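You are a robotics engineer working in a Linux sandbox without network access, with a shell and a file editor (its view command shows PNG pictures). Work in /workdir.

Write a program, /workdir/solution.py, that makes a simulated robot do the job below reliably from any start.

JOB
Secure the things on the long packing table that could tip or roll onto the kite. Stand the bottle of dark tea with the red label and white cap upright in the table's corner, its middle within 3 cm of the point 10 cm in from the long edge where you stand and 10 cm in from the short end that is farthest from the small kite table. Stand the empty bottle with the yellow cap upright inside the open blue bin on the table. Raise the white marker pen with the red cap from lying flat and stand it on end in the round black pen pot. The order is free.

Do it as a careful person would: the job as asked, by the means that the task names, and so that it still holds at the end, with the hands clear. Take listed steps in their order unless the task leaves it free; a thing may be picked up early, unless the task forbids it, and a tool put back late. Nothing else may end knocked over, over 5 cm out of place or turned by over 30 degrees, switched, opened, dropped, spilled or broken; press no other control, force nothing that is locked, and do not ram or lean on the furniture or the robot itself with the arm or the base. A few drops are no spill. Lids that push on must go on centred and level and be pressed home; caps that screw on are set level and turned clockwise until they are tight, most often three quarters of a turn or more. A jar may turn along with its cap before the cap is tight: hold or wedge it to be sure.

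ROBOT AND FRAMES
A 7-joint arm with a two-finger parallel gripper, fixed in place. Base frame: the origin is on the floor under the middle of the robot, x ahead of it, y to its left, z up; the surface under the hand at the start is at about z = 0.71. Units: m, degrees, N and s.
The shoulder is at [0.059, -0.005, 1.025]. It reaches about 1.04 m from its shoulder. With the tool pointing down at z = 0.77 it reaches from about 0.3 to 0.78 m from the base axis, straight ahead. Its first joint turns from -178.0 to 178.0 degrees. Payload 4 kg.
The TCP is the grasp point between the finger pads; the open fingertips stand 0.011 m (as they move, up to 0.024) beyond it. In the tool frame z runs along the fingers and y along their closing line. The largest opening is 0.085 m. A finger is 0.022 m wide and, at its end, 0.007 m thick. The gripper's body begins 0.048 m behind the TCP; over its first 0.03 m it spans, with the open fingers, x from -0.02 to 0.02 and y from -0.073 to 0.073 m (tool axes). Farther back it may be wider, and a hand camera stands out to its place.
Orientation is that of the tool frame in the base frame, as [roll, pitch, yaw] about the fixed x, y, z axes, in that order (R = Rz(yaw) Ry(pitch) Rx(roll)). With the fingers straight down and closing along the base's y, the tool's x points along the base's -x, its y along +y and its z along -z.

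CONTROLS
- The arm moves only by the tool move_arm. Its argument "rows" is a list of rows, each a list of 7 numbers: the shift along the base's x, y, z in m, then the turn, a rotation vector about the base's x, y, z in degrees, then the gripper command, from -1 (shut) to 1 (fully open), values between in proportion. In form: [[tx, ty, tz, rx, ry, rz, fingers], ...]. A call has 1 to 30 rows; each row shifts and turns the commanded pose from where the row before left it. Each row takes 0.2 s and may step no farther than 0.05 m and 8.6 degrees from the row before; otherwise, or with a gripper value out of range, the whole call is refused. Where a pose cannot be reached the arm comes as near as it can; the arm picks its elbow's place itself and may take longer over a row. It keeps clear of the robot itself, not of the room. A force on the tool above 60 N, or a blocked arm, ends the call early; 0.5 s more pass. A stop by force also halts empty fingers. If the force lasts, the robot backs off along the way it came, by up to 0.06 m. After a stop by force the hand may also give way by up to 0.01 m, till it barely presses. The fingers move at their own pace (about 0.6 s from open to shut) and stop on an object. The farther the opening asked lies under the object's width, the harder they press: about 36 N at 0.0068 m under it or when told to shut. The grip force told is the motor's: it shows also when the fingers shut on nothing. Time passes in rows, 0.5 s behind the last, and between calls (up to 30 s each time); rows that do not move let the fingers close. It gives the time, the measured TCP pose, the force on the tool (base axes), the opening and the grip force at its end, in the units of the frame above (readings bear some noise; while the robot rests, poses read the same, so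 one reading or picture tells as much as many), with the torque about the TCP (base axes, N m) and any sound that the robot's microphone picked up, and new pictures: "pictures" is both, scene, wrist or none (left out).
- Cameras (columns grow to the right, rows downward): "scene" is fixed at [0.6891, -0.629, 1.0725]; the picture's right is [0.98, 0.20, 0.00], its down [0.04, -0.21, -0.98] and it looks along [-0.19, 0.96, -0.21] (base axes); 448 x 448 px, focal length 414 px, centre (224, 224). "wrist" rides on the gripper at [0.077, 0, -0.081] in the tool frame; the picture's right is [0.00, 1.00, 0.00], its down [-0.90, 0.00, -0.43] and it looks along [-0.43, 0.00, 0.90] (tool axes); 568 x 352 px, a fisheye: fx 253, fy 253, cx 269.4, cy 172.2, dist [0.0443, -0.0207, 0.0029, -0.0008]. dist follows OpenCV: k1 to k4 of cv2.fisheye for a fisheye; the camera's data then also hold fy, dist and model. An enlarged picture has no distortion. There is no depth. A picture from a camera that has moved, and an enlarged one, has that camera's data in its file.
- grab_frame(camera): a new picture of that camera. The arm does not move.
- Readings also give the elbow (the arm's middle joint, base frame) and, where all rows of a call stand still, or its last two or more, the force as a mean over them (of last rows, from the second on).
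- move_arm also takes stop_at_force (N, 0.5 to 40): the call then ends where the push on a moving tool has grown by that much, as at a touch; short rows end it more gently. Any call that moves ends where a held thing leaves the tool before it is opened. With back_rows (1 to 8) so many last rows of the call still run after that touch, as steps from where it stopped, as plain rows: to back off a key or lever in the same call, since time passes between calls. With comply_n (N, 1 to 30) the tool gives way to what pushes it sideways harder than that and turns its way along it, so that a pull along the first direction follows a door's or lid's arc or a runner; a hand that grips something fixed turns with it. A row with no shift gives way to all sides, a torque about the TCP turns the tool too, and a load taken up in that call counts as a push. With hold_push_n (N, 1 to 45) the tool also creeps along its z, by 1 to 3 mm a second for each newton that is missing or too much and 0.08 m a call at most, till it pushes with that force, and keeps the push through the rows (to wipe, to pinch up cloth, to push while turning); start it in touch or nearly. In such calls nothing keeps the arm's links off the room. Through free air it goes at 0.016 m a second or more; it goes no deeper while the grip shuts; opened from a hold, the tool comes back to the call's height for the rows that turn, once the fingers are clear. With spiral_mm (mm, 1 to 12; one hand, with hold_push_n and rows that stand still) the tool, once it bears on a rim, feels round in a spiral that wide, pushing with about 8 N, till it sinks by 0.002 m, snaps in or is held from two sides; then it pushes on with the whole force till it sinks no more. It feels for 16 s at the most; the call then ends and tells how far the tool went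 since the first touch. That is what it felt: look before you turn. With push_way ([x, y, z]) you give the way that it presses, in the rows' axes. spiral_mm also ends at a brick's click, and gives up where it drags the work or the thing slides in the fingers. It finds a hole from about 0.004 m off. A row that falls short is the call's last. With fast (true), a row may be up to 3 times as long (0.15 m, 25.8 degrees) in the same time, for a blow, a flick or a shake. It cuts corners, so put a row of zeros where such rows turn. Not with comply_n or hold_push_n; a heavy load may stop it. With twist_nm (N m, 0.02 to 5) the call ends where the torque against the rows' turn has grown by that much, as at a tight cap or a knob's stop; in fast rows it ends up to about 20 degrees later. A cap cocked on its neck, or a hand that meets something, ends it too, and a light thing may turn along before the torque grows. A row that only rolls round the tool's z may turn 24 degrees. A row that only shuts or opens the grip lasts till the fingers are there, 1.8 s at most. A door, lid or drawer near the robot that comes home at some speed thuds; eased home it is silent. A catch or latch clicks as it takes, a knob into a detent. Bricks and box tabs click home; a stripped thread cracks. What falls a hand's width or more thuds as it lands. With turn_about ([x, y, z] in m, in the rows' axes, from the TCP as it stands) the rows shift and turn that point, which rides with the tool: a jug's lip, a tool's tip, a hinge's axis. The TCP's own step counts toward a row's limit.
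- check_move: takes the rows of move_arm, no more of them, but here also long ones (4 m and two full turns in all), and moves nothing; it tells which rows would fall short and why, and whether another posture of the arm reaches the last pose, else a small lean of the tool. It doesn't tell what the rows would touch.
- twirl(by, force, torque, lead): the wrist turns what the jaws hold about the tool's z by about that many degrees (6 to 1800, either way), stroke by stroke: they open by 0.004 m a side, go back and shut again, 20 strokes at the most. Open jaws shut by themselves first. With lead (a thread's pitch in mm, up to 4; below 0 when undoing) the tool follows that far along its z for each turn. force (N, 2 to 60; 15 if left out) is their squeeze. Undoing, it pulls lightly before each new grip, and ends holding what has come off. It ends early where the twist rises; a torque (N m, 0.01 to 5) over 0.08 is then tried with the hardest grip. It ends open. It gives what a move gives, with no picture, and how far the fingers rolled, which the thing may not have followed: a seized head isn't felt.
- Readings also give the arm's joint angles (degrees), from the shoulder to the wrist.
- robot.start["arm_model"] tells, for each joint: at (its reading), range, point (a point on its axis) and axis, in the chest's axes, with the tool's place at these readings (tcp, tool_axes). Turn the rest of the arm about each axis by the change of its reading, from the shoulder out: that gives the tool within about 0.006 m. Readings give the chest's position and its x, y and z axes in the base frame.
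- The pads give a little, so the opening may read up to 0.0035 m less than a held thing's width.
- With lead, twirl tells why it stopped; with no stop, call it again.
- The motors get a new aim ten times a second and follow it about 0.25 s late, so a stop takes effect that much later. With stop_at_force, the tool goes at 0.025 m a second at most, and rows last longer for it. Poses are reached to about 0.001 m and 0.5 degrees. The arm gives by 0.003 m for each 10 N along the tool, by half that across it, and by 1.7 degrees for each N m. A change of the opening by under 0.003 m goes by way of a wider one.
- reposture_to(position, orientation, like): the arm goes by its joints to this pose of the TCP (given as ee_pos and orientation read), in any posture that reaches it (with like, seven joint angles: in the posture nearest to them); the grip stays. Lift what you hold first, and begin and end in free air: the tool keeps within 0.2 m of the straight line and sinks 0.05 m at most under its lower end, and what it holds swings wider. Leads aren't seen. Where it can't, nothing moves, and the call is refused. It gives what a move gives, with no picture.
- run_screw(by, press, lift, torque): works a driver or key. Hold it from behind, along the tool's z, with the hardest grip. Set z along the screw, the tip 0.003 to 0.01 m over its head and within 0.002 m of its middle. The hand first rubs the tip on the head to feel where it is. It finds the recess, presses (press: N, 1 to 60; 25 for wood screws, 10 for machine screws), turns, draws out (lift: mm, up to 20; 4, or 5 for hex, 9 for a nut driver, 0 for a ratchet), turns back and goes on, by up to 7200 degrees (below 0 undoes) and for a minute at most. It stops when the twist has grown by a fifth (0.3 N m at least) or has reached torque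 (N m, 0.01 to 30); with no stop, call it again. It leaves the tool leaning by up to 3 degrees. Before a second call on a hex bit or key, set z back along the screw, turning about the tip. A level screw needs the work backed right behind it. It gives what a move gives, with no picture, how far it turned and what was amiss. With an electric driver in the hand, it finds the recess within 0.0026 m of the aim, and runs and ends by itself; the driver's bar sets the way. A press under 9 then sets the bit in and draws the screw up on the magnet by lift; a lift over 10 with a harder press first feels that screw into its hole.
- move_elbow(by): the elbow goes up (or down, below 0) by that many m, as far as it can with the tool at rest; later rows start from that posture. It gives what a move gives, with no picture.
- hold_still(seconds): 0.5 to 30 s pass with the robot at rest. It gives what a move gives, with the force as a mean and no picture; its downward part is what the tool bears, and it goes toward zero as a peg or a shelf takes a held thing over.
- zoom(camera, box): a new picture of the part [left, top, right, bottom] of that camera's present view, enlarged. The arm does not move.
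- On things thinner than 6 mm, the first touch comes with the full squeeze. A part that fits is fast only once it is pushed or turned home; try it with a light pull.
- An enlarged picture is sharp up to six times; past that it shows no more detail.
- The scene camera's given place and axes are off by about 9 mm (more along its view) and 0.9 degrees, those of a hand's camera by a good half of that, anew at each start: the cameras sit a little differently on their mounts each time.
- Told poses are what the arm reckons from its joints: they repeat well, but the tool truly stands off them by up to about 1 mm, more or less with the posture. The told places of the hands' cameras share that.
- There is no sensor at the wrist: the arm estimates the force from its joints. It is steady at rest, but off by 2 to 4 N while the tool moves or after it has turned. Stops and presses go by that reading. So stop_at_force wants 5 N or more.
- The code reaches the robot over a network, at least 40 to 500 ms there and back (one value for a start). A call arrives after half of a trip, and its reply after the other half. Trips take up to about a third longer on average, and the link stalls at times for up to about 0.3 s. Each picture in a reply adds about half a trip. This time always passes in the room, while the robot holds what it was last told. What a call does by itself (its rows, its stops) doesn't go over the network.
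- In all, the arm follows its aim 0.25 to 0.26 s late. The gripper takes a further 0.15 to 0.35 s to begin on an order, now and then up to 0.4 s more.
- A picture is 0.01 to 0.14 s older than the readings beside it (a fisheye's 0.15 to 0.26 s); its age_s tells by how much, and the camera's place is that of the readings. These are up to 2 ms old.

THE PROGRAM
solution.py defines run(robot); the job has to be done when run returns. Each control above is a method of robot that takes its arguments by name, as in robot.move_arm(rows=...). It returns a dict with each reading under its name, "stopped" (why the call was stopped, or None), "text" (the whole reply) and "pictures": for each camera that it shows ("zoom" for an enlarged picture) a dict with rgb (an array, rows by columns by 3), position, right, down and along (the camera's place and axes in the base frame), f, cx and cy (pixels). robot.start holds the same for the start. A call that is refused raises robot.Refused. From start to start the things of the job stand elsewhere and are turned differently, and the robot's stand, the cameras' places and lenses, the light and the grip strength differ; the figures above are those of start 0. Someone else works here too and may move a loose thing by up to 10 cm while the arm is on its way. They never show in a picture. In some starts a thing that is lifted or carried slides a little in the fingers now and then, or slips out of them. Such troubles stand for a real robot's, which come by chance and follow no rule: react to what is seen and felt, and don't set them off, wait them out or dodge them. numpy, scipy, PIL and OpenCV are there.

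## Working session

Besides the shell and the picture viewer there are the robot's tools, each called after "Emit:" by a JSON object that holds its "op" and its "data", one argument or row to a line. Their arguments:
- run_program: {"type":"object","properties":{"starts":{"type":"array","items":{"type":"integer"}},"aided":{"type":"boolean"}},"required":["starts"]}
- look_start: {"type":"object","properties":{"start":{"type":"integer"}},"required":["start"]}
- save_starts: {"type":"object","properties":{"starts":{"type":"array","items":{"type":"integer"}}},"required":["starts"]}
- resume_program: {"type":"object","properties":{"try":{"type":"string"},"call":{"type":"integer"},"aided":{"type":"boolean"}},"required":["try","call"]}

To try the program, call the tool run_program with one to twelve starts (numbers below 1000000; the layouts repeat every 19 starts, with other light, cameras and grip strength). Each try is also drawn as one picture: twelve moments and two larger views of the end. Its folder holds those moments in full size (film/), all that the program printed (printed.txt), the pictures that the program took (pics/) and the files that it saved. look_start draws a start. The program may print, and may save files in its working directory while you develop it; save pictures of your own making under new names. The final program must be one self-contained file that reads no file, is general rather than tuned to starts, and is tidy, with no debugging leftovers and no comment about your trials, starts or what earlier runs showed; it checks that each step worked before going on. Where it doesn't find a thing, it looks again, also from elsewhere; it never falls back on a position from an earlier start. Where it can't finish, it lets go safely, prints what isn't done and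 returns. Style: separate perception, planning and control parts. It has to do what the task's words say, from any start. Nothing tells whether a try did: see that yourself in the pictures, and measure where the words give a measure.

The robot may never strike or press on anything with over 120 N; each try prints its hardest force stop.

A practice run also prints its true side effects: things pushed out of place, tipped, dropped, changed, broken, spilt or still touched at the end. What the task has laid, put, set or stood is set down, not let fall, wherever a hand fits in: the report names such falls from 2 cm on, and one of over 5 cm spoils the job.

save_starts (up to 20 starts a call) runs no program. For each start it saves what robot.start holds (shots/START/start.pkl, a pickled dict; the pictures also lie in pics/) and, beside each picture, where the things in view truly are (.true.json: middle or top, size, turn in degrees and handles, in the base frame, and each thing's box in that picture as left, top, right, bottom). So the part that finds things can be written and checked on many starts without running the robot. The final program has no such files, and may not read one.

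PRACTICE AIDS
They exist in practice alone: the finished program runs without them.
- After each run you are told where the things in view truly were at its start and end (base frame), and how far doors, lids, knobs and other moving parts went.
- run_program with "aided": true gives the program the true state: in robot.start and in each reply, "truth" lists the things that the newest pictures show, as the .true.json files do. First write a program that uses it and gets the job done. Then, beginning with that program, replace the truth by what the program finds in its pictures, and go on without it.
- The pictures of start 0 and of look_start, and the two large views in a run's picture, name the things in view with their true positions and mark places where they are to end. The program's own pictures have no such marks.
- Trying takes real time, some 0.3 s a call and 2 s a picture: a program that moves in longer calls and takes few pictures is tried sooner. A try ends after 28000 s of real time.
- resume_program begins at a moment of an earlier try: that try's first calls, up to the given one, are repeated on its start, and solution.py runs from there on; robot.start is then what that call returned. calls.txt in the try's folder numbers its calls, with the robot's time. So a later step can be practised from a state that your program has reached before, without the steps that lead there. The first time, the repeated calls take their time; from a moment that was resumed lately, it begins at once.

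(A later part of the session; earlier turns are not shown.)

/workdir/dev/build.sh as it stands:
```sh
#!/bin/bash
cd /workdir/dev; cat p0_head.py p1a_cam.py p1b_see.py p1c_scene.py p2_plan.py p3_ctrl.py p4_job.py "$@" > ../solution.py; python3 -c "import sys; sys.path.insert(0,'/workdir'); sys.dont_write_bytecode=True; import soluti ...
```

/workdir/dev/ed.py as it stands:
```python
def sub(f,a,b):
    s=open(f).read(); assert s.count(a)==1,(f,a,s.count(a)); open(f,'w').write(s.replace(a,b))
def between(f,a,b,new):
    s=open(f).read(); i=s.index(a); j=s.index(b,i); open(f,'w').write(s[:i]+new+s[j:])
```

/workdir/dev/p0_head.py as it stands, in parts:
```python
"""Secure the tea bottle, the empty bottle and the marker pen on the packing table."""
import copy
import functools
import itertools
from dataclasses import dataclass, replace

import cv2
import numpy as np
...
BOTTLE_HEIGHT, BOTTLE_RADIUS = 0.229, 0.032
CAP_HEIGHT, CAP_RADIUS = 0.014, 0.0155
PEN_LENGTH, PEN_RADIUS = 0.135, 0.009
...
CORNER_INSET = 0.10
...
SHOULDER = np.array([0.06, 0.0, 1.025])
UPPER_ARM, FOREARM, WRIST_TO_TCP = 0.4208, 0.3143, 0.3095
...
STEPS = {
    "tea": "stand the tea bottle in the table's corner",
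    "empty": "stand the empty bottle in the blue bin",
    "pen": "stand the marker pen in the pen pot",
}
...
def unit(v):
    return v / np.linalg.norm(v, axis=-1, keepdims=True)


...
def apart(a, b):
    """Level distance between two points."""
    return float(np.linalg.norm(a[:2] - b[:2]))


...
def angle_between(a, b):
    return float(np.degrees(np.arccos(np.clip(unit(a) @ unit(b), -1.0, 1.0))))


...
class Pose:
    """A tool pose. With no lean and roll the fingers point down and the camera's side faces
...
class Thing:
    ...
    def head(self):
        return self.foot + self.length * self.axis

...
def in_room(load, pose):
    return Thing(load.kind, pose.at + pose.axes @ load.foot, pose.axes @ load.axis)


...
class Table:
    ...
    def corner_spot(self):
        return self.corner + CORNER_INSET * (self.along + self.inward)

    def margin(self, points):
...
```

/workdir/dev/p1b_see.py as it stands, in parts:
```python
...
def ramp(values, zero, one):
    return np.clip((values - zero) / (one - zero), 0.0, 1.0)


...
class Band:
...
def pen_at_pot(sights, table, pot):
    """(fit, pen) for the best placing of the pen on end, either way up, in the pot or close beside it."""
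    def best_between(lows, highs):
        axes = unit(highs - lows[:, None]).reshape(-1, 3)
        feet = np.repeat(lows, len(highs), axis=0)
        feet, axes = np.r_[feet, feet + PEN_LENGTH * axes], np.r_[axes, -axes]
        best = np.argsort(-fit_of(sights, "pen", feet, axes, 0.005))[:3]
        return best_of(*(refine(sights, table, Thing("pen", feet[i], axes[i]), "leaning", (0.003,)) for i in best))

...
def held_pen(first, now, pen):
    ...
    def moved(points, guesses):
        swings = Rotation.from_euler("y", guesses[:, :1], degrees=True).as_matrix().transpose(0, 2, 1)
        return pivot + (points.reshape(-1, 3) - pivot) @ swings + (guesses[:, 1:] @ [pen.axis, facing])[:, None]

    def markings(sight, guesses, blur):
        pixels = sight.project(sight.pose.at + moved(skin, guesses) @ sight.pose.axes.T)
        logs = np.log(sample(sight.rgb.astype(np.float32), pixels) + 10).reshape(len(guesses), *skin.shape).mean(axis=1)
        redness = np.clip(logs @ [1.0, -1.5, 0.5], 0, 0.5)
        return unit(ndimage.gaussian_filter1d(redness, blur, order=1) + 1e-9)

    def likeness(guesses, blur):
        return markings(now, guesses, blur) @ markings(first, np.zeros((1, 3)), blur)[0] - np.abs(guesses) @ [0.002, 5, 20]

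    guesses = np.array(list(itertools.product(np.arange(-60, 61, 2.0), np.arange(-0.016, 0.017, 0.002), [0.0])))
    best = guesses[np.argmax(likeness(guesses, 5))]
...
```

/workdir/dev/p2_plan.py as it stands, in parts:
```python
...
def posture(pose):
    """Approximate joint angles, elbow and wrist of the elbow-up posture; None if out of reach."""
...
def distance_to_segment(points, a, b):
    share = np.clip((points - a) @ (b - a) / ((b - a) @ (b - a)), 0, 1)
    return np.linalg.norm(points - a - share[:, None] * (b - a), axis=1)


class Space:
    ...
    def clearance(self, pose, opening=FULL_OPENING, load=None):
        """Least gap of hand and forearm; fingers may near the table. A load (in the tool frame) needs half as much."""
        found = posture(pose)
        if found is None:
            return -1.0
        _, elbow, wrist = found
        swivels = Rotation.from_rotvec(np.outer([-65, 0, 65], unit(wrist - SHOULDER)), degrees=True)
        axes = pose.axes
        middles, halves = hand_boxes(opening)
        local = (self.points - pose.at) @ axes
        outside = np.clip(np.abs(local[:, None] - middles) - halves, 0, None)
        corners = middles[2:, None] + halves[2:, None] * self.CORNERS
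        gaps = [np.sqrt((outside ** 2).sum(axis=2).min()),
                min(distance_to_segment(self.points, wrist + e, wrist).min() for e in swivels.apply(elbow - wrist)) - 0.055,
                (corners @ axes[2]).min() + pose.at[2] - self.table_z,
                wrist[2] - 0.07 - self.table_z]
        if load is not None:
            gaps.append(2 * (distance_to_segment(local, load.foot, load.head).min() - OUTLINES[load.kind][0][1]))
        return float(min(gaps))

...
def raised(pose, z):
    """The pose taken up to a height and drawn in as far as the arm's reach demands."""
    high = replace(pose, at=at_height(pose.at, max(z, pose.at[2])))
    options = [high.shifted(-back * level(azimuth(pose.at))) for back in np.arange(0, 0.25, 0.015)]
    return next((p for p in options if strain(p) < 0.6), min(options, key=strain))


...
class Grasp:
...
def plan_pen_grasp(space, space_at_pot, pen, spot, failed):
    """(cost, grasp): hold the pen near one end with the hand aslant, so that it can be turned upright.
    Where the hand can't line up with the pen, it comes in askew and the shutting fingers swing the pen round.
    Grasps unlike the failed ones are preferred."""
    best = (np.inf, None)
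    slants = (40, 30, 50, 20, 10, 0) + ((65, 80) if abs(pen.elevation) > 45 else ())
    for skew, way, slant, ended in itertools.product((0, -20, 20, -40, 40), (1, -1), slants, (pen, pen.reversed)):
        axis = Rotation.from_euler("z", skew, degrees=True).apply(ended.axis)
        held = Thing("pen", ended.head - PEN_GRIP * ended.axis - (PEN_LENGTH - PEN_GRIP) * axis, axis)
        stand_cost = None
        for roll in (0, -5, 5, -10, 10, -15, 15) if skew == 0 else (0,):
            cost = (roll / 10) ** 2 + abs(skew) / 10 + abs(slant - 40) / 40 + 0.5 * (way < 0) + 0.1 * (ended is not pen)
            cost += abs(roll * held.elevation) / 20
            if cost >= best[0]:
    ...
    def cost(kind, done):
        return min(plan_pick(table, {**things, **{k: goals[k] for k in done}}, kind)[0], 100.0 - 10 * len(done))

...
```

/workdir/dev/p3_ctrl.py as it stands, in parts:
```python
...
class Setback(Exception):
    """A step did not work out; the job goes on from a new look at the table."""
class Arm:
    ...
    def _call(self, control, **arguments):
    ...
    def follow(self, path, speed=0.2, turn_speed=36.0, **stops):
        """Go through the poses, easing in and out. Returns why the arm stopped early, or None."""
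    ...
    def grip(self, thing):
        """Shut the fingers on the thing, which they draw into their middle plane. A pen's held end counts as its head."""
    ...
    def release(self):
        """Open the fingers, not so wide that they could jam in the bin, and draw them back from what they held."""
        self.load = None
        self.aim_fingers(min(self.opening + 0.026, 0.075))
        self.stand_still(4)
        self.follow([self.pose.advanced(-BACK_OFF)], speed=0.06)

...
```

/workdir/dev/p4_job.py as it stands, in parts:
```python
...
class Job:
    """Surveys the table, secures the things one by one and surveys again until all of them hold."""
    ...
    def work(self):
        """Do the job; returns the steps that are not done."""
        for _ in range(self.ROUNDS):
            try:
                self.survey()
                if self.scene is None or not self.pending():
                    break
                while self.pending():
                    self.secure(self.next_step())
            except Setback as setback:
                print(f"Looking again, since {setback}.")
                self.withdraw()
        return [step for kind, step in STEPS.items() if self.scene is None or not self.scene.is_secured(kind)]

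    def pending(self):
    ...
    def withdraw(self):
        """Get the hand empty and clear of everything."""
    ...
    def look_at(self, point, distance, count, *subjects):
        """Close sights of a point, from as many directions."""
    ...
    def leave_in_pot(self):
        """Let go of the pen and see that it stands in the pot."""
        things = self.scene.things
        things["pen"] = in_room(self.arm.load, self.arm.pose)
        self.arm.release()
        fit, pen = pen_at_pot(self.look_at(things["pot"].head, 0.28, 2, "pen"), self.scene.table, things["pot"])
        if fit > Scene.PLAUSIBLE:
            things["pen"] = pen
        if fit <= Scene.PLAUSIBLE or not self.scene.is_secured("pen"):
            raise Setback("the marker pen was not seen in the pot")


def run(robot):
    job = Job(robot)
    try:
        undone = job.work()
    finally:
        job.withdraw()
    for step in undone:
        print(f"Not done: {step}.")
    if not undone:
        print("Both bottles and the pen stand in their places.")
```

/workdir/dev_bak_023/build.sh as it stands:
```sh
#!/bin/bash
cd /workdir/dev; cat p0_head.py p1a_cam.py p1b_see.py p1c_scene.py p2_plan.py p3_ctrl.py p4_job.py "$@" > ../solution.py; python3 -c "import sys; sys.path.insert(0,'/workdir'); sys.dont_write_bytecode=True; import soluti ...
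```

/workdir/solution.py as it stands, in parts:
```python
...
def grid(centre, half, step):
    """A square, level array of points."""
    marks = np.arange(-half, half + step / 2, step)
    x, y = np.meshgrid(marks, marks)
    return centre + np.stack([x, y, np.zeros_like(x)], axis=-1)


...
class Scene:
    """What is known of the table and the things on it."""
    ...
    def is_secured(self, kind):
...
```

Emit:
{"op": "run_program", "data": {
  "starts": [0,2,4,6,7,9,11,15,17,5],
  "aided": true
}}

```text
start 0: the program ran to its end; ended at 248 s after 100 calls; force stops 0; side effects: none; picture: runs/027_start0/film.png
truly, at the start (base frame, m): empty bottle middle [0.479, 0.263, 0.823], turned 132.0 degrees; packing table front top [0.643, 0.135, 0.71], turned -45.0 degrees; empty bottle middle [0.474, 0.392, 0.823], turned 153.0 degrees; marker pen middle [0.497, 0.524, 0.719], turned 138.0 degrees; pen pot middle [0.259, 0.514, 0.759], turned 162.0 degrees; lid middle [0.479, 0.263, 0.932], turned 132.0 degrees; lid middle [0.474, 0.392, 0.932], turned 153.0 degrees; bin marked CLIPS middle [0.704, 0.136, 0.772], turned 179.0 degrees
truly, at the end (base frame, m): empty bottle middle [0.162, 0.571, 0.823], turned -179.0 degrees; packing table front top [0.643, 0.135, 0.71], turned -45.0 degrees; empty bottle middle [0.704, 0.134, 0.827], turned 121.0 degrees; marker pen middle [0.261, 0.514, 0.781], turned 151.0 degrees; pen pot middle [0.259, 0.514, 0.759], turned 162.0 degrees; lid middle [0.162, 0.571, 0.932], turned -179.0 degrees
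Looking again, since the marker pen is no longer between the fingers.
Both bottles and the pen stand in their places.

start 2: the program ran to its end; ended at 266 s after 91 calls; force stops 0; side effects: none; picture: runs/027_start2/film.png
truly, at the start (base frame, m): empty bottle middle [0.221, 0.366, 0.823], turned -114.0 degrees; packing table front top [0.643, 0.064, 0.71], turned -45.0 degrees; empty bottle middle [0.414, 0.179, 0.823], turned -75.0 degrees; parts bin top [0.776, -0.027, 0.714], turned -143.0 degrees; marker pen middle [0.503, 0.395, 0.719], turned -87.0 degrees; pen pot middle [0.319, 0.313, 0.759], turned -158.0 degrees; lid middle [0.414, 0.179, 0.932], turned -75.0 degrees; lid middle [0.221, 0.366, 0.932], turned -114.0 degrees
truly, at the end (base frame, m): empty bottle middle [0.163, 0.501, 0.823], turned -103.0 degrees; packing table front top [0.643, 0.064, 0.71], turned -45.0 degrees; empty bottle middle [0.777, -0.031, 0.827], turned -104.0 degrees; parts bin top [0.776, -0.027, 0.714], turned -143.0 degrees; marker pen middle [0.308, 0.328, 0.78], turned -52.0 degrees; pen pot middle [0.319, 0.313, 0.759], turned -158.0 degrees; lid middle [0.163, 0.501, 0.932], turned -103.0 degrees
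Looking again, since the marker pen is no longer between the fingers.
Looking again, since the marker pen is no longer between the fingers.
Both bottles and the pen stand in their places.

start 4: the program ran to its end; ended at 254 s after 103 calls; force stops 0; side effects: none; picture: runs/027_start4/film.png
truly, at the start (base frame, m): empty bottle middle [0.293, 0.387, 0.823], turned 117.0 degrees; packing table front top [0.679, 0.099, 0.71], turned -45.0 degrees; empty bottle middle [0.513, 0.237, 0.823], turned -25.0 degrees; marker pen middle [0.566, 0.446, 0.719], turned 67.0 degrees; pen pot middle [0.346, 0.552, 0.759], turned 138.0 degrees; lid middle [0.293, 0.387, 0.932], turned 117.0 degrees; lid middle [0.513, 0.237, 0.932], turned -25.0 degrees
truly, at the end (base frame, m): empty bottle middle [0.195, 0.535, 0.823], turned 135.0 degrees; packing table front top [0.679, 0.099, 0.71], turned -45.0 degrees; empty bottle middle [0.719, 0.075, 0.827], turned -46.0 degrees; marker pen middle [0.343, 0.554, 0.781], turned 35.0 degrees; pen pot middle [0.346, 0.552, 0.759], turned 138.0 degrees; lid middle [0.195, 0.535, 0.932], turned 135.0 degrees
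Looking again, since the marker pen is no longer between the fingers.
Both bottles and the pen stand in their places.

start 6: the program ran to its end; ended at 355 s after 148 calls; force stops 0; side effects: none; picture: runs/027_start6/film.png
truly, at the start (base frame, m): empty bottle middle [0.299, 0.344, 0.823], turned 112.0 degrees; empty bottle middle [0.431, 0.227, 0.823], turned 45.0 degrees; parts bin top [0.737, 0.081, 0.714], turned -49.0 degrees; marker pen middle [0.612, 0.323, 0.719], turned -10.0 degrees; pen pot middle [0.324, 0.513, 0.759], turned -33.0 degrees; lid middle [0.431, 0.227, 0.932], turned 45.0 degrees; lid middle [0.299, 0.344, 0.932], turned 112.0 degrees; bin marked CLIPS middle [0.737, 0.081, 0.772], turned -49.0 degrees
truly, at the end (base frame, m): empty bottle middle [0.163, 0.5, 0.823], turned 31.0 degrees; packing table front top [0.643, 0.064, 0.71], turned -45.0 degrees; empty bottle middle [0.739, 0.082, 0.827], turned 20.0 degrees; marker pen middle [0.328, 0.516, 0.781], turned 90.0 degrees; pen pot middle [0.329, 0.515, 0.759], turned -34.0 degrees; lid middle [0.163, 0.5, 0.932], turned 31.0 degrees
Looking again, since the tea bottle is no longer between the fingers.
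Looking again, since the tea bottle is no longer between the fingers.
Looking again, since the marker pen is no longer where it was.
Both bottles and the pen stand in their places.

start 7: the program ran to its end; ended at 427 s after 158 calls; force stops 0; side effects: none; picture: runs/027_start7/film.png
truly, at the start (base frame, m): empty bottle middle [0.288, 0.344, 0.823], turned 28.0 degrees; packing table front top [0.643, 0.064, 0.71], turned -45.0 degrees; empty bottle middle [0.502, 0.193, 0.823], turned 43.0 degrees; marker pen middle [0.523, 0.388, 0.719], turned 125.0 degrees; pen pot middle [0.247, 0.589, 0.759], turned -96.0 degrees; lid middle [0.288, 0.344, 0.932], turned 28.0 degrees
truly, at the end (base frame, m): empty bottle middle [0.161, 0.501, 0.823], turned 53.0 degrees; packing table front top [0.643, 0.064, 0.71], turned -45.0 degrees; empty bottle middle [0.752, -0.055, 0.827], turned 14.0 degrees; marker pen middle [0.244, 0.594, 0.781], turned -154.0 degrees; pen pot middle [0.245, 0.593, 0.759], turned -97.0 degrees; lid middle [0.161, 0.501, 0.932], turned 53.0 degrees
Looking again, since the marker pen is no longer between the fingers.
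Looking again, since the marker pen is no longer between the fingers.
Looking again, since the marker pen is no longer between the fingers.
Looking again, since the tea bottle is no longer between the fingers.
Both bottles and the pen stand in their places.

start 9: the program ran to its end; ended at 203 s after 79 calls; force stops 0; side effects: none; picture: runs/027_start9/film.png
truly, at the start (base frame, m): empty bottle middle [0.491, 0.177, 0.823], turned 122.0 degrees; empty bottle middle [0.514, 0.295, 0.823], turned -150.0 degrees; marker pen middle [0.624, 0.384, 0.719], turned -46.0 degrees; pen pot middle [0.382, 0.337, 0.759], turned -177.0 degrees; lid middle [0.514, 0.295, 0.932], turned -150.0 degrees
truly, at the end (base frame, m): empty bottle middle [0.197, 0.537, 0.823], turned 176.0 degrees; packing table front top [0.679, 0.099, 0.71], turned -45.0 degrees; empty bottle middle [0.68, 0.041, 0.827], turned -179.0 degrees; marker pen middle [0.382, 0.336, 0.781], turned 130.0 degrees; pen pot middle [0.382, 0.337, 0.759], turned -177.0 degrees; lid middle [0.197, 0.537, 0.932], turned 176.0 degrees
Both bottles and the pen stand in their places.

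start 11: the program ran to its end; ended at 462 s after 172 calls; force stops 0; side effects: none; picture: runs/027_start11/film.png
truly, at the start (base frame, m): empty bottle middle [0.41, 0.234, 0.823], turned 172.0 degrees; packing table front top [0.679, 0.029, 0.71], turned -45.0 degrees; empty bottle middle [0.478, 0.154, 0.823], turned -160.0 degrees; parts bin top [0.811, 0.018, 0.714], turned -139.0 degrees; marker pen middle [0.558, 0.403, 0.719], turned -85.0 degrees; pen pot middle [0.321, 0.327, 0.759], turned -172.0 degrees; lid middle [0.478, 0.154, 0.932], turned -160.0 degrees; lid middle [0.41, 0.234, 0.932], turned 172.0 degrees
truly, at the end (base frame, m): empty bottle middle [0.196, 0.464, 0.823], turned -149.0 degrees; packing table front top [0.679, 0.029, 0.71], turned -45.0 degrees; empty bottle middle [0.814, 0.016, 0.827], turned -180.0 degrees; parts bin top [0.811, 0.018, 0.714], turned -139.0 degrees; marker pen middle [0.322, 0.327, 0.781], turned -128.0 degrees; pen pot middle [0.321, 0.327, 0.759], turned -172.0 degrees; lid middle [0.196, 0.464, 0.932], turned -149.0 degrees
Looking again, since the marker pen is no longer between the fingers.
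Looking again, since the marker pen is no longer between the fingers.
Looking again, since the marker pen is no longer between the fingers.
Looking again, since the marker pen is no longer between the fingers.
Both bottles and the pen stand in their places.

start 15: the program ran to its end; ended at 240 s after 90 calls; force stops 0; side effects: none; picture: runs/027_start15/film.png
truly, at the start (base frame, m): empty bottle middle [0.486, 0.301, 0.823], turned -40.0 degrees; packing table front top [0.714, 0.064, 0.71], turned -45.0 degrees; empty bottle middle [0.642, 0.231, 0.823], turned 59.0 degrees; marker pen middle [0.581, 0.424, 0.719], turned 29.0 degrees; pen pot middle [0.403, 0.423, 0.759], turned -35.0 degrees; lid middle [0.486, 0.301, 0.932], turned -40.0 degrees; lid middle [0.642, 0.231, 0.932], turned 59.0 degrees
truly, at the end (base frame, m): empty bottle middle [0.234, 0.499, 0.823], turned -5.0 degrees; packing table front top [0.714, 0.064, 0.71], turned -45.0 degrees; empty bottle middle [0.837, 0.004, 0.827], turned 38.0 degrees; marker pen middle [0.405, 0.424, 0.781], turned 78.0 degrees; pen pot middle [0.403, 0.423, 0.759], turned -35.0 degrees; lid middle [0.234, 0.499, 0.932], turned -5.0 degrees
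Looking again, since the marker pen is no longer between the fingers.
Looking again, since the marker pen is no longer between the fingers.
Both bottles and the pen stand in their places.

start 17: the program ran to its end; ended at 196 s after 76 calls; force stops 0; side effects: none; picture: runs/027_start17/film.png
truly, at the start (base frame, m): empty bottle middle [0.169, 0.499, 0.823], turned 3.0 degrees; packing table front top [0.643, 0.135, 0.71], turned -45.0 degrees; empty bottle middle [0.501, 0.333, 0.823], turned -16.0 degrees; parts bin top [0.696, 0.072, 0.714], turned 48.0 degrees; marker pen middle [0.567, 0.417, 0.719], turned -35.0 degrees; pen pot middle [0.389, 0.435, 0.759], turned 169.0 degrees; lid middle [0.501, 0.333, 0.932], turned -16.0 degrees; bin marked CLIPS middle [0.696, 0.072, 0.772], turned 48.0 degrees
truly, at the end (base frame, m): empty bottle middle [0.163, 0.571, 0.823], turned 4.0 degrees; packing table front top [0.643, 0.135, 0.71], turned -45.0 degrees; empty bottle middle [0.694, 0.076, 0.827], turned -47.0 degrees; marker pen middle [0.391, 0.433, 0.781], turned 10.0 degrees; pen pot middle [0.389, 0.435, 0.759], turned 169.0 degrees; lid middle [0.163, 0.571, 0.932], turned 4.0 degrees
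Both bottles and the pen stand in their places.

start 5: the program ran to its end; ended at 228 s after 95 calls; force stops 0; side effects: none; picture: runs/027_start5/film.png
truly, at the start (base frame, m): empty bottle middle [0.461, 0.42, 0.823], turned 85.0 degrees; packing table front top [0.679, 0.029, 0.71], turned -45.0 degrees; empty bottle middle [0.497, 0.185, 0.823], turned -14.0 degrees; marker pen middle [0.556, 0.369, 0.719], turned 70.0 degrees; pen pot middle [0.273, 0.311, 0.759], turned 56.0 degrees; lid middle [0.497, 0.185, 0.932], turned -14.0 degrees; lid middle [0.461, 0.42, 0.932], turned 85.0 degrees
truly, at the end (base frame, m): empty bottle middle [0.203, 0.465, 0.823], turned 111.0 degrees; packing table front top [0.679, 0.029, 0.71], turned -45.0 degrees; empty bottle middle [0.729, 0.05, 0.827], turned -34.0 degrees; marker pen middle [0.273, 0.292, 0.781], turned 91.0 degrees; pen pot middle [0.273, 0.311, 0.759], turned 56.0 degrees; lid middle [0.203, 0.465, 0.932], turned 111.0 degrees
Looking again, since the marker pen is no longer between the fingers.
Looking again, since the tea bottle is no longer between the fingers.
Both bottles and the pen stand in their places.
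```

```bash
cd /workdir/dev; sed -n 70,140p p1a_cam.py; ./build.sh; python3 -m pyflakes ../solution.py 2>&1 | head; awk 'length>120{print FILENAME":"FNR": "$0}' p[0-9]*.py
```

```text
    return centre + np.stack([x, y, np.zeros_like(x)], axis=-1)


def texture_matches(views, z, slack):
    """Pixel pairs (view, pixels, view, pixels) that show the same spot of the table's texture."""
    step, half = 0.0015, 14
    reach = half + int(slack / step)
    points = grid(np.mean([v.on_level(v.centre * [1.0, 0.6], z) for v in views], axis=0), 0.55, step)
    maps = []
    for view in views:
        pixels = view.project(points)
        flat = np.log(sample(view.rgb.astype(np.float32), pixels) + 20)
        flat = cv2.GaussianBlur(flat, None, 1.2) - cv2.GaussianBlur(flat, None, 6)
        usable = view.shows(pixels) & (unit(view.eye - points)[..., 2] > 0.6)
        maps.append((view, flat, cv2.erode(usable.astype(np.uint8), np.ones((2 * reach + 3,) * 2), borderValue=0)))
    pairs = []
    for (a, flat_a, usable_a), (b, flat_b, usable_b) in itertools.combinations(maps, 2):
        corners = cv2.goodFeaturesToTrack(flat_a.mean(axis=2), 400, 0.001, 10, mask=usable_a & usable_b, blockSize=9)
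        found = []
        for col, row in ([] if corners is None else corners[:, 0].astype(int)):
            fit = cv2.matchTemplate(flat_b[row - reach:row + reach + 1, col - reach:col + reach + 1],
                                    flat_a[row - half:row + half + 1, col - half:col + half + 1], cv2.TM_CCOEFF_NORMED)
            _, peak, _, (i, j) = cv2.minMaxLoc(fit)
            if peak < 0.75 or min(i, j) < 1 or max(i, j) > len(fit) - 2:
                continue
            top = fit[j - 1:j + 2, i - 1:i + 2]
            slope = np.array([top[1, 2] - top[1, 0], top[2, 1] - top[0, 1]]) / 2
            skew = (top[0, 0] + top[2, 2] - top[0, 2] - top[2, 0]) / 4
            curve = -np.array([[top[1] @ [1, -2, 1], skew], [skew, top[:, 1] @ [1, -2, 1]]])
            if np.linalg.eigvalsh(curve)[0] > 0.02:
                shift = np.array([i, j]) - (reach - half) + np.linalg.solve(curve, slope)
                found.append((points[row, col], points[row, col] + step * np.r_[shift, 0]))
        if found:
            found = np.array(found)
            pairs.append((a, a.project(found[:, 0]), b, b.project(found[:, 1])))
    return pairs


def calibrate(views):
    """The camera's mount and the table's height that make the views agree on the table top,
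    and the number of matches that bear them out."""
    def misfit(guess, pairs):
        for view in views:
            view.remount(guess[:6])
        z = NOMINAL_TABLE_Z + guess[6]
        gaps = [(a.on_level(in_a, z) - b.on_level(in_b, z))[:, :2] / 0.001 for a, in_a, b, in_b in pairs]
        return np.concatenate(gaps + [np.zeros((0, 2))])

    def solve(guess, pairs, tolerances, height_spread):
        spread = np.array([0.01] * 3 + [0.005] * 3 + [height_spread])
        for tolerance in tolerances:
            weights = 1 / (1 + (misfit(guess, pairs) ** 2).sum(axis=1, keepdims=True) / tolerance ** 2)
            guess = spread * optimize.least_squares(
                lambda scaled: np.r_[(weights * misfit(spread * scaled, pairs)).ravel(), scaled], np.zeros(7)).x
        return guess, int((np.linalg.norm(misfit(guess, pairs), axis=1) < 1).sum())

    guess, _ = solve(np.zeros(7), texture_matches(views, NOMINAL_TABLE_Z, 0.036), (20, 8, 4, 2), 0.005)
    pairs = texture_matches(views, NOMINAL_TABLE_Z + guess[6], 0.008)
    guess, agreeing = solve(guess, pairs, (2, 1, 0.7), 0.005)
    if abs(guess[6]) < 0.008:
        # Height and camera depth are hard to tell apart, so small differences go to the camera.
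        guess, agreeing = solve(guess, pairs, (1, 0.7), 0.0001)
    return guess[:6], NOMINAL_TABLE_Z + guess[6], agreeing

ok 3.13.1
python3.13: No module named pyflakes
p0_head.py:25: BOTTLE_OUTLINE = ((0.0, BOTTLE_RADIUS), (0.172, BOTTLE_RADIUS), (0.19, 0.028), (0.21, CAP_RADIUS), (BOTTLE_HEIGHT, CAP_RADIUS))
p0_head.py:172:             ring = np.array([(a, s) for a in along for s in (-0.5, 0.5)] + [(s, a) for a in across for s in (-0.5, 0.5)])
p1b_see.py:168:     rim, sides = np.concatenate([corners + share * sides for share in (0.15, 0.5, 0.85)], axis=1), np.tile(sides, (1, 3, 1))
p1b_see.py:169:     step = np.maximum(1.5, 1.5 * gap * sight.focal[0] / np.linalg.norm(feet + 0.15 * axes - sight.eye, axis=-1, keepdims=True))
p1b_see.py:189:         rim = middle + half * along * axes + band.radius * (np.sin(turn) * side + np.where(far_rim, -1, 1) * np.cos(turn) * front)
p1b_see.py:219:             enter, leave = np.maximum(enter, np.where(slope < 0, reach, 0)), np.minimum(leave, np.where(slope > 0, reach, np.inf))
p1b_see.py:315:         heights = {"standing": [offset], "lying": [girth], "leaning": np.arange(girth / 2, offset + 0.02, 0.008)}[stance]
p1b_see.py:355:     rival = best_between(beside[np.linalg.norm(beside - top, axis=1) < 1.1 * PEN_LENGTH], grid(top, 0.006, 0.006).reshape(-1, 3))
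p1b_see.py:384:         return markings(now, guesses, blur) @ markings(first, np.zeros((1, 3)), blur)[0] - np.abs(guesses) @ [0.002, 5, 20]
p2_plan.py:22:     pitch = np.arccos((wrist - SHOULDER)[2] / span) - np.arctan2(FOREARM * np.sin(bend), UPPER_ARM + FOREARM * np.cos(bend))
p2_plan.py:84:                 min(distance_to_segment(self.points, wrist + e, wrist).min() for e in swivels.apply(elbow - wrist)) - 0.055,
p2_plan.py:131:         nudged, lifted, even = (raised(pose, z) for z in (pose.at[2] + 0.025, pose.at[2] + 0.08, max(start.at[2], goal.at[2])))
p2_plan.py:172:     points = [table.corner + a * table.along + b * table.inward for a in np.arange(0.15, 1.2, 0.28) for b in (0.14, 0.42)]
p2_plan.py:192:     return min((option for option in options if np.isfinite(option[0])), key=lambda option: option[0], default=(np.inf, None))
p2_plan.py:322:             cost += sum(0.6 * ramp(angle_between(pen.axis @ poses[0].axes, g.thing.axis @ g.pose.axes), 25, 0) for g in failed)
p2_plan.py:349:         cost = strain(pose) + crowding(space.clearance(pose, 2 * PEN_RADIUS, load) - 0.01) + abs(lean - hover.lean) / 100
p2_plan.py:365:         pose = Pose(foot, grasp.pose.heading + turn * share ** 2, grasp.pose.lean + rise * (final_lean - grasp.pose.lean))
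p2_plan.py:395:     spots = [table.corner + a * table.along + b * table.inward for a in np.arange(0.1, 1.0, 0.05) for b in (0.1, 0.15, 0.2)]
p2_plan.py:448:     return min(itertools.permutations(kinds), key=lambda order: sum(cost(k, frozenset(order[:i])) for i, k in enumerate(order)))
p3_ctrl.py:103:         """Shut the fingers on the thing, which they draw into their middle plane. A pen's held end counts as its head."""
p3_ctrl.py:142:                 if not self.follow([raised(self.pose, min(z, self.pose.at[2] + 0.08)), raised(self.pose, z)], speed=0.12):
p3_ctrl.py:150:             self._call("reposture_to", position=pose.at.tolist(), orientation=orientation, like=posture(pose)[0].tolist())
```

```bash
cd /workdir/dev; python3 - <<'E'
from ed import *
f='p0_head.py'
sub(f,'''(0.19, 0.028), (0.21, CAP_RADIUS), (BOTTLE_HEIGHT, CAP_RADIUS))''','''(0.19, 0.028),
                  (0.21, CAP_RADIUS), (BOTTLE_HEIGHT, CAP_RADIUS))''')
sub(f,'''            ring = np.array([(a, s) for a in along for s in (-0.5, 0.5)] + [(s, a) for a in across for s in (-0.5, 0.5)])
            ring = ring * [''','''            ring = [*itertools.product(along, (-0.5, 0.5)), *itertools.product((-0.5, 0.5), across)]
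            ring = np.array(ring) * [''')
sub(f,'''        return self.corner + CORNER_INSET * (self.along + self.inward)
''','''        return self.point(CORNER_INSET, CORNER_INSET)

    def point(self, along, inward):
        return self.corner + along * self.along + inward * self.inward
''')
f='p1b_see.py'
sub(f,'''    rim, sides = np.concatenate([corners + share * sides for share in (0.15, 0.5, 0.85)], axis=1), np.tile(sides, (1, 3, 1))
    step = np.maximum(1.5, 1.5 * gap * sight.focal[0] / np.linalg.norm(feet + 0.15 * axes - sight.eye, axis=-1, keepdims=True))
''','''    rim = np.concatenate([corners + share * sides for share in (0.15, 0.5, 0.85)], axis=1)
    sides = np.tile(sides, (1, 3, 1))
    distance = np.linalg.norm(feet + 0.15 * axes - sight.eye, axis=-1, keepdims=True)
    step = np.maximum(1.5, 1.5 * gap * sight.focal[0] / distance)
''')
sub(f,'''        rim = middle + half * along * axes + band.radius * (np.sin(turn) * side + np.where(far_rim, -1, 1) * np.cos(turn) * front)
''','''        spokes = np.sin(turn) * side + np.where(far_rim, -1, 1) * np.cos(turn) * front
        rim = middle + half * along * axes + band.radius * spokes
''')
sub(f,'''            enter, leave = np.maximum(enter, np.where(slope < 0, reach, 0)), np.minimum(leave, np.where(slope > 0, reach, np.inf))
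''','''            enter = np.maximum(enter, np.where(slope < 0, reach, 0))
            leave = np.minimum(leave, np.where(slope > 0, reach, np.inf))
''')
sub(f,'''{"standing": [offset], "lying": [girth], "leaning": np.arange(girth / 2, offset + 0.02, 0.008)}[stance]''','''{"standing": [offset], "lying": [girth]}.get(stance, np.arange(girth / 2, offset + 0.02, 0.008))''')
sub(f,'''    rival = best_between(beside[np.linalg.norm(beside - top, axis=1) < 1.1 * PEN_LENGTH], grid(top, 0.006, 0.006).reshape(-1, 3))
''','''    beside = beside[np.linalg.norm(beside - top, axis=1) < 1.1 * PEN_LENGTH]
    rival = best_between(beside, grid(top, 0.006, 0.006).reshape(-1, 3))
''')
sub(f,'''    def likeness(guesses, blur):
        return markings(now, guesses, blur) @ markings(first, np.zeros((1, 3)), blur)[0] - np.abs(guesses) @ [0.002, 5, 20]
''','''    def likeness(guesses, blur):
        as_taken = markings(first, np.zeros((1, 3)), blur)[0]
        return markings(now, guesses, blur) @ as_taken - np.abs(guesses) @ [0.002, 5, 20]
''')
f='p2_plan.py'
sub(f,'''    pitch = np.arccos((wrist - SHOULDER)[2] / span) - np.arctan2(FOREARM * np.sin(bend), UPPER_ARM + FOREARM * np.cos(bend))
''','''    elbow_lift = np.arctan2(FOREARM * np.sin(bend), UPPER_ARM + FOREARM * np.cos(bend))
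    pitch = np.arccos((wrist - SHOULDER)[2] / span) - elbow_lift
''')
sub(f,'''unit(wrist - SHOULDER)), degrees=True)
''','''unit(wrist - SHOULDER)), degrees=True)
        elbows = wrist + swivels.apply(elbow - wrist)
''')
sub(f,'distance_to_segment(self.points, wrist + e, wrist).min() for e in swivels.apply(elbow - wrist))','distance_to_segment(self.points, place, wrist).min() for place in elbows)')
sub(f,'''        nudged, lifted, even = (raised(pose, z) for z in (pose.at[2] + 0.025, pose.at[2] + 0.08, max(start.at[2], goal.at[2])))
''','''        nudged, lifted = raised(pose, pose.at[2] + 0.025), raised(pose, pose.at[2] + 0.08)
        even = raised(pose, max(start.at[2], goal.at[2]))
''')
sub(f,'points = [table.corner + a * table.along + b * table.inward for','points = [table.point(a, b) for')
sub(f,'spots = [table.corner + a * table.along + b * table.inward for','spots = [table.point(a, b) for')
sub(f,'''    return min((option for option in options if np.isfinite(option[0])), key=lambda option: option[0], default=(np.inf, None))
''','''    feasible = (option for option in options if np.isfinite(option[0]))
    return min(feasible, key=lambda option: option[0], default=(np.inf, None))
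''')
sub(f,'''            cost += sum(0.6 * ramp(angle_between(pen.axis @ poses[0].axes, g.thing.axis @ g.pose.axes), 25, 0) for g in failed)
''','''            cost += sum(0.6 * ramp(angle_between(pen.axis @ poses[0].axes, seat), 25, 0) for seat in bad_seats)
''')
sub(f,'''    slants = (40, 30,''','''    bad_seats = [grasp.thing.axis @ grasp.pose.axes for grasp in failed]
    slants = (40, 30,''')
sub(f,''' - 0.01) + abs(lean - hover.lean) / 100
        cost += 3 * apart(pose.at, start.at) + 8 * rise + 30 *''',''' - 0.01)
        cost += abs(lean - hover.lean) / 100 + 3 * apart(pose.at, start.at) + 8 * rise
        cost += 30 *''')
sub(f,'''        pose = Pose(foot, grasp.pose.heading + turn * share ** 2, grasp.pose.lean + rise * (final_lean - grasp.pose.lean))
''','''        lean = grasp.pose.lean + rise * (final_lean - grasp.pose.lean)
        pose = Pose(foot, grasp.pose.heading + turn * share ** 2, lean)
''')
sub(f,'''    return min(itertools.permutations(kinds), key=lambda order: sum(cost(k, frozenset(order[:i])) for i, k in enumerate(order)))''','''    def total(order):
        return sum(cost(kind, frozenset(order[:i])) for i, kind in enumerate(order))

    return min(itertools.permutations(kinds), key=total)''')
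f='p3_ctrl.py'
sub(f,'''their middle plane. A pen's held end counts as its head."""''','''their middle plane.
        A pen's held end counts as its head."""''')
sub(f,'''                if not self.follow([raised(self.pose, min(z, self.pose.at[2] + 0.08)), raised(self.pose, z)], speed=0.12):
''','''                path = [raised(self.pose, min(z, self.pose.at[2] + 0.08)), raised(self.pose, z)]
                if not self.follow(path, speed=0.12):
''')
sub(f,'''        try:
            self._call("reposture_to", position=pose.at.tolist(), orientation=orientation, like=posture(pose)[0].tolist())
''','''        joints = posture(pose)[0].tolist()
        try:
            self._call("reposture_to", position=pose.at.tolist(), orientation=orientation, like=joints)
''')
f='p4_job.py'
sub(f,'''        """Do the job; returns the steps that are not done."""
''','')
sub(f,'''        return [step for kind, step in STEPS.items() if self.scene is None or not self.scene.is_secured(kind)]
''','''
    def report(self):
        undone = [step for kind, step in STEPS.items() if self.scene is None or not self.scene.is_secured(kind)]
        for step in undone:
            print(f"Not done: {step}.")
        if not undone:
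            print("Both bottles and the pen stand in their places.")
''')
s=open(f).read(); s=s[:s.index('def run(robot)')]+'''def run(robot):
    job = Job(robot)
    try:
        job.work()
    finally:
        job.withdraw()
        job.report()
'''; open(f,'w').write(s)
sub(f,'''        things = self.scene.things
        things["pen"] = in_room(self.arm.load, self.arm.pose)
        self.arm.release()
        fit, pen = pen_at_pot(self.look_at(things["pot"].head, 0.28, 2, "pen"), self.scene.table, things["pot"])
        if fit > Scene.PLAUSIBLE:
            things["pen"] = pen
        if fit <= Scene.PLAUSIBLE or not self.scene.is_secured("pen"):
            raise Setback("the marker pen was not seen in the pot")
''','''        scene, pot = self.scene, self.scene.things["pot"]
        scene.things["pen"] = in_room(self.arm.load, self.arm.pose)
        self.arm.release()
        fit, pen = pen_at_pot(self.look_at(pot.head, 0.28, 2, "pen"), scene.table, pot)
        if fit < Scene.PLAUSIBLE:
            raise Setback("the marker pen was not seen in the pot")
        scene.things["pen"] = pen
        if not scene.is_secured("pen"):
            raise Setback("the marker pen stands beside the pot")
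''')
sub('p0_head.py','''"""Secure the tea bottle, the empty bottle and the marker pen on the packing table."""''','''"""Secure the tea bottle, the empty bottle and the marker pen on the packing table.

Perception fits the things' known shapes and colours to pictures from the hand camera.
Planning chooses the order of the steps, the grasps and the paths, clear of everything else.
Control moves the arm along them, feels for touches and watches the grip.
The job checks each step by sight and takes up again whatever has slipped or been moved.
"""''')
E
./build.sh; awk 'length>120{print FILENAME":"FNR": "$0}' p[0-9]*.py; python3 - <<'E'
import ast,re,collections
s=open('/workdir/solution.py').read(); t=ast.parse(s)
names=set()
for n in ast.walk(t):
    if isinstance(n,(ast.FunctionDef,ast.ClassDef)): names.add(n.name)
    if isinstance(n,ast.Name) and isinstance(n.ctx,ast.Store): names.add(n.id)
    if isinstance(n,ast.alias): names.add(n.asname or n.name)
c=collections.Counter(re.findall(r'\w+',s)); print([n for n in names if c[n]<2])
for fn in ast.walk(t):
    if isinstance(fn,ast.FunctionDef):
        st={n.id for n in ast.walk(fn) if isinstance(n,ast.Name) and isinstance(n.ctx,ast.Store)}|{a.arg for a in fn.args.args}
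        ld={n.id for n in ast.walk(fn) if isinstance(n,ast.Name) and isinstance(n.ctx,ast.Load)}
        if st-ld-{'_','self'}: print(fn.name,st-ld-{'_','self'})
print(len(s.splitlines()), re.findall(r'open\(|truth|pickle|import os',s))
E
sed -n 1,40p t_mc.py | cut -c1-170
```

```text
ok 3.13.1
['run']
1789 []
from common import *
from common import _fmt
import json,re
def layout(i):
    W={}; T=None
    for c in ('wrist','scene'):
        th=json.load(open(f'/workdir/shots/{i}/pics/000_{c}.true.json'))['things']
        bs=[t for t in th if t['name']=='empty bottle']
        if len(bs)==2:
            for k,t in zip(('tea','empty'),bs): W[k]=Thing(k,at_height(t['centre'],.71),UP)
        for t in th:
            if t['name']=='marker pen': a=level(float(t['yaw'])); W['pen']=Thing('pen',np.array(t['centre'])-a*PEN_LENGTH/2,a)
            if t['name']=='pen pot': W['pot']=Thing('pot',at_height(t['centre'],.71),UP)
    if i<15:
        F=[f for f in frames(RUNS[i]) if f[0]=='s3'][0][2]; W['bin']=F['bin']; T=F['table']
    else:
        t=open(f'/workdir/runs/007_start{i+19}/out.txt').read(); m=re.search(r'bin@(\[.*?\])/b(-?\d+)',t)
        W['bin']=Thing('bin',at_height(eval(m[1]),.71),level(float(m[2]))); a,b=level(-45.),level(45.)
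        T=Table(np.array(eval(re.search(r' T(\[.*?\])',t)[1]))-.1*(a+b),a,b)
    return [(t.kind,t.foot,t.axis) for t in W.values()],(T.corner,T.along,T.inward)
if not os.path.exists('layouts.pkl'): pickle.dump([layout(i) for i in range(19)],open('layouts.pkl','wb'))
LAY=[({t[0]:Thing(*t) for t in W},Table(*T)) for W,T in pickle.load(open('layouts.pkl','rb'))]
def gap(t,W): return min(cKDTree(o.surface()).query(t.surface())[0].min() for k,o in W.items() if k!=t.kind)
def simulate(W,T,order=None):
    W=dict(W); pose=survey_poses(0.)[-1]; info=''; zmax=0; mg=1
    def go(p,o=FULL_OPENING,load=None):
        nonlocal pose,zmax,mg
        assert p is not None,'no pose'
        sp=space_without(T,W,*([load.kind] if load else [])); path=plan_transit(sp,pose,p,o,load); assert path,'no path'
        if load: zmax=max(zmax,max(q.at[2] for q in path))
        mg=min(mg,min(sp.clearance(q,o) for q in path))
        pose=p
    try:
        for k in order or plan_order(T,W,list(STEPS)):
            info+=' '+k; sp=space_without(T,W)
            if k in CONTAINERS: go(plan_view(sp,W[CONTAINERS[k]].middle,.4 if k=='empty' else .31,pose))
            go(plan_view(sp,*((W[k].middle,.31) if k=='pen' else (W[k].head,.22)),pose))
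            c,g,goal=plan_pick(T,W,k); assert g,'no grasp'
            info+=f' {c:.1f}'; go(g.ready,g.opening); load=in_tool(W[k],g.pose)
            if k=='pen':
```

```bash
cd /workdir/dev; ./build.sh x_log.py; cat chk.py | head -40; ls ../runs/027_start5
```

```text
ok 3.13.1
import sys,re,glob,pickle,numpy as np
# min of each fit statistic over runs
import collections
D=collections.defaultdict(list)
for f in sorted(sum([glob.glob(f'/workdir/runs/{p}*/out.txt') for p in sys.argv[1:]],[])):
    run=f.split('/')[-2]
    for l in open(f):
        m=re.match(r'(\d+) t\d+ (\w+>\w+) ([a-z ]*)\(?(-?\d\.\d+)( (\w+)@)?',l)
        if m: D[(m[2],m[3].strip(),m[6] or '')].append((float(m[4]),run[9:]+':'+m[1]))
for k,v in sorted(D.items()):
    v.sort(); print(*k,len(v),'min',*[f'{a}({b})' for a,b in v[:2]],'med',v[len(v)//2][0],'max',*[f'{a}({b})' for a,b in v[-2:]])
calls.txt
film
film.png
log.pkl
out.txt
pics
printed.txt
solution.py
```

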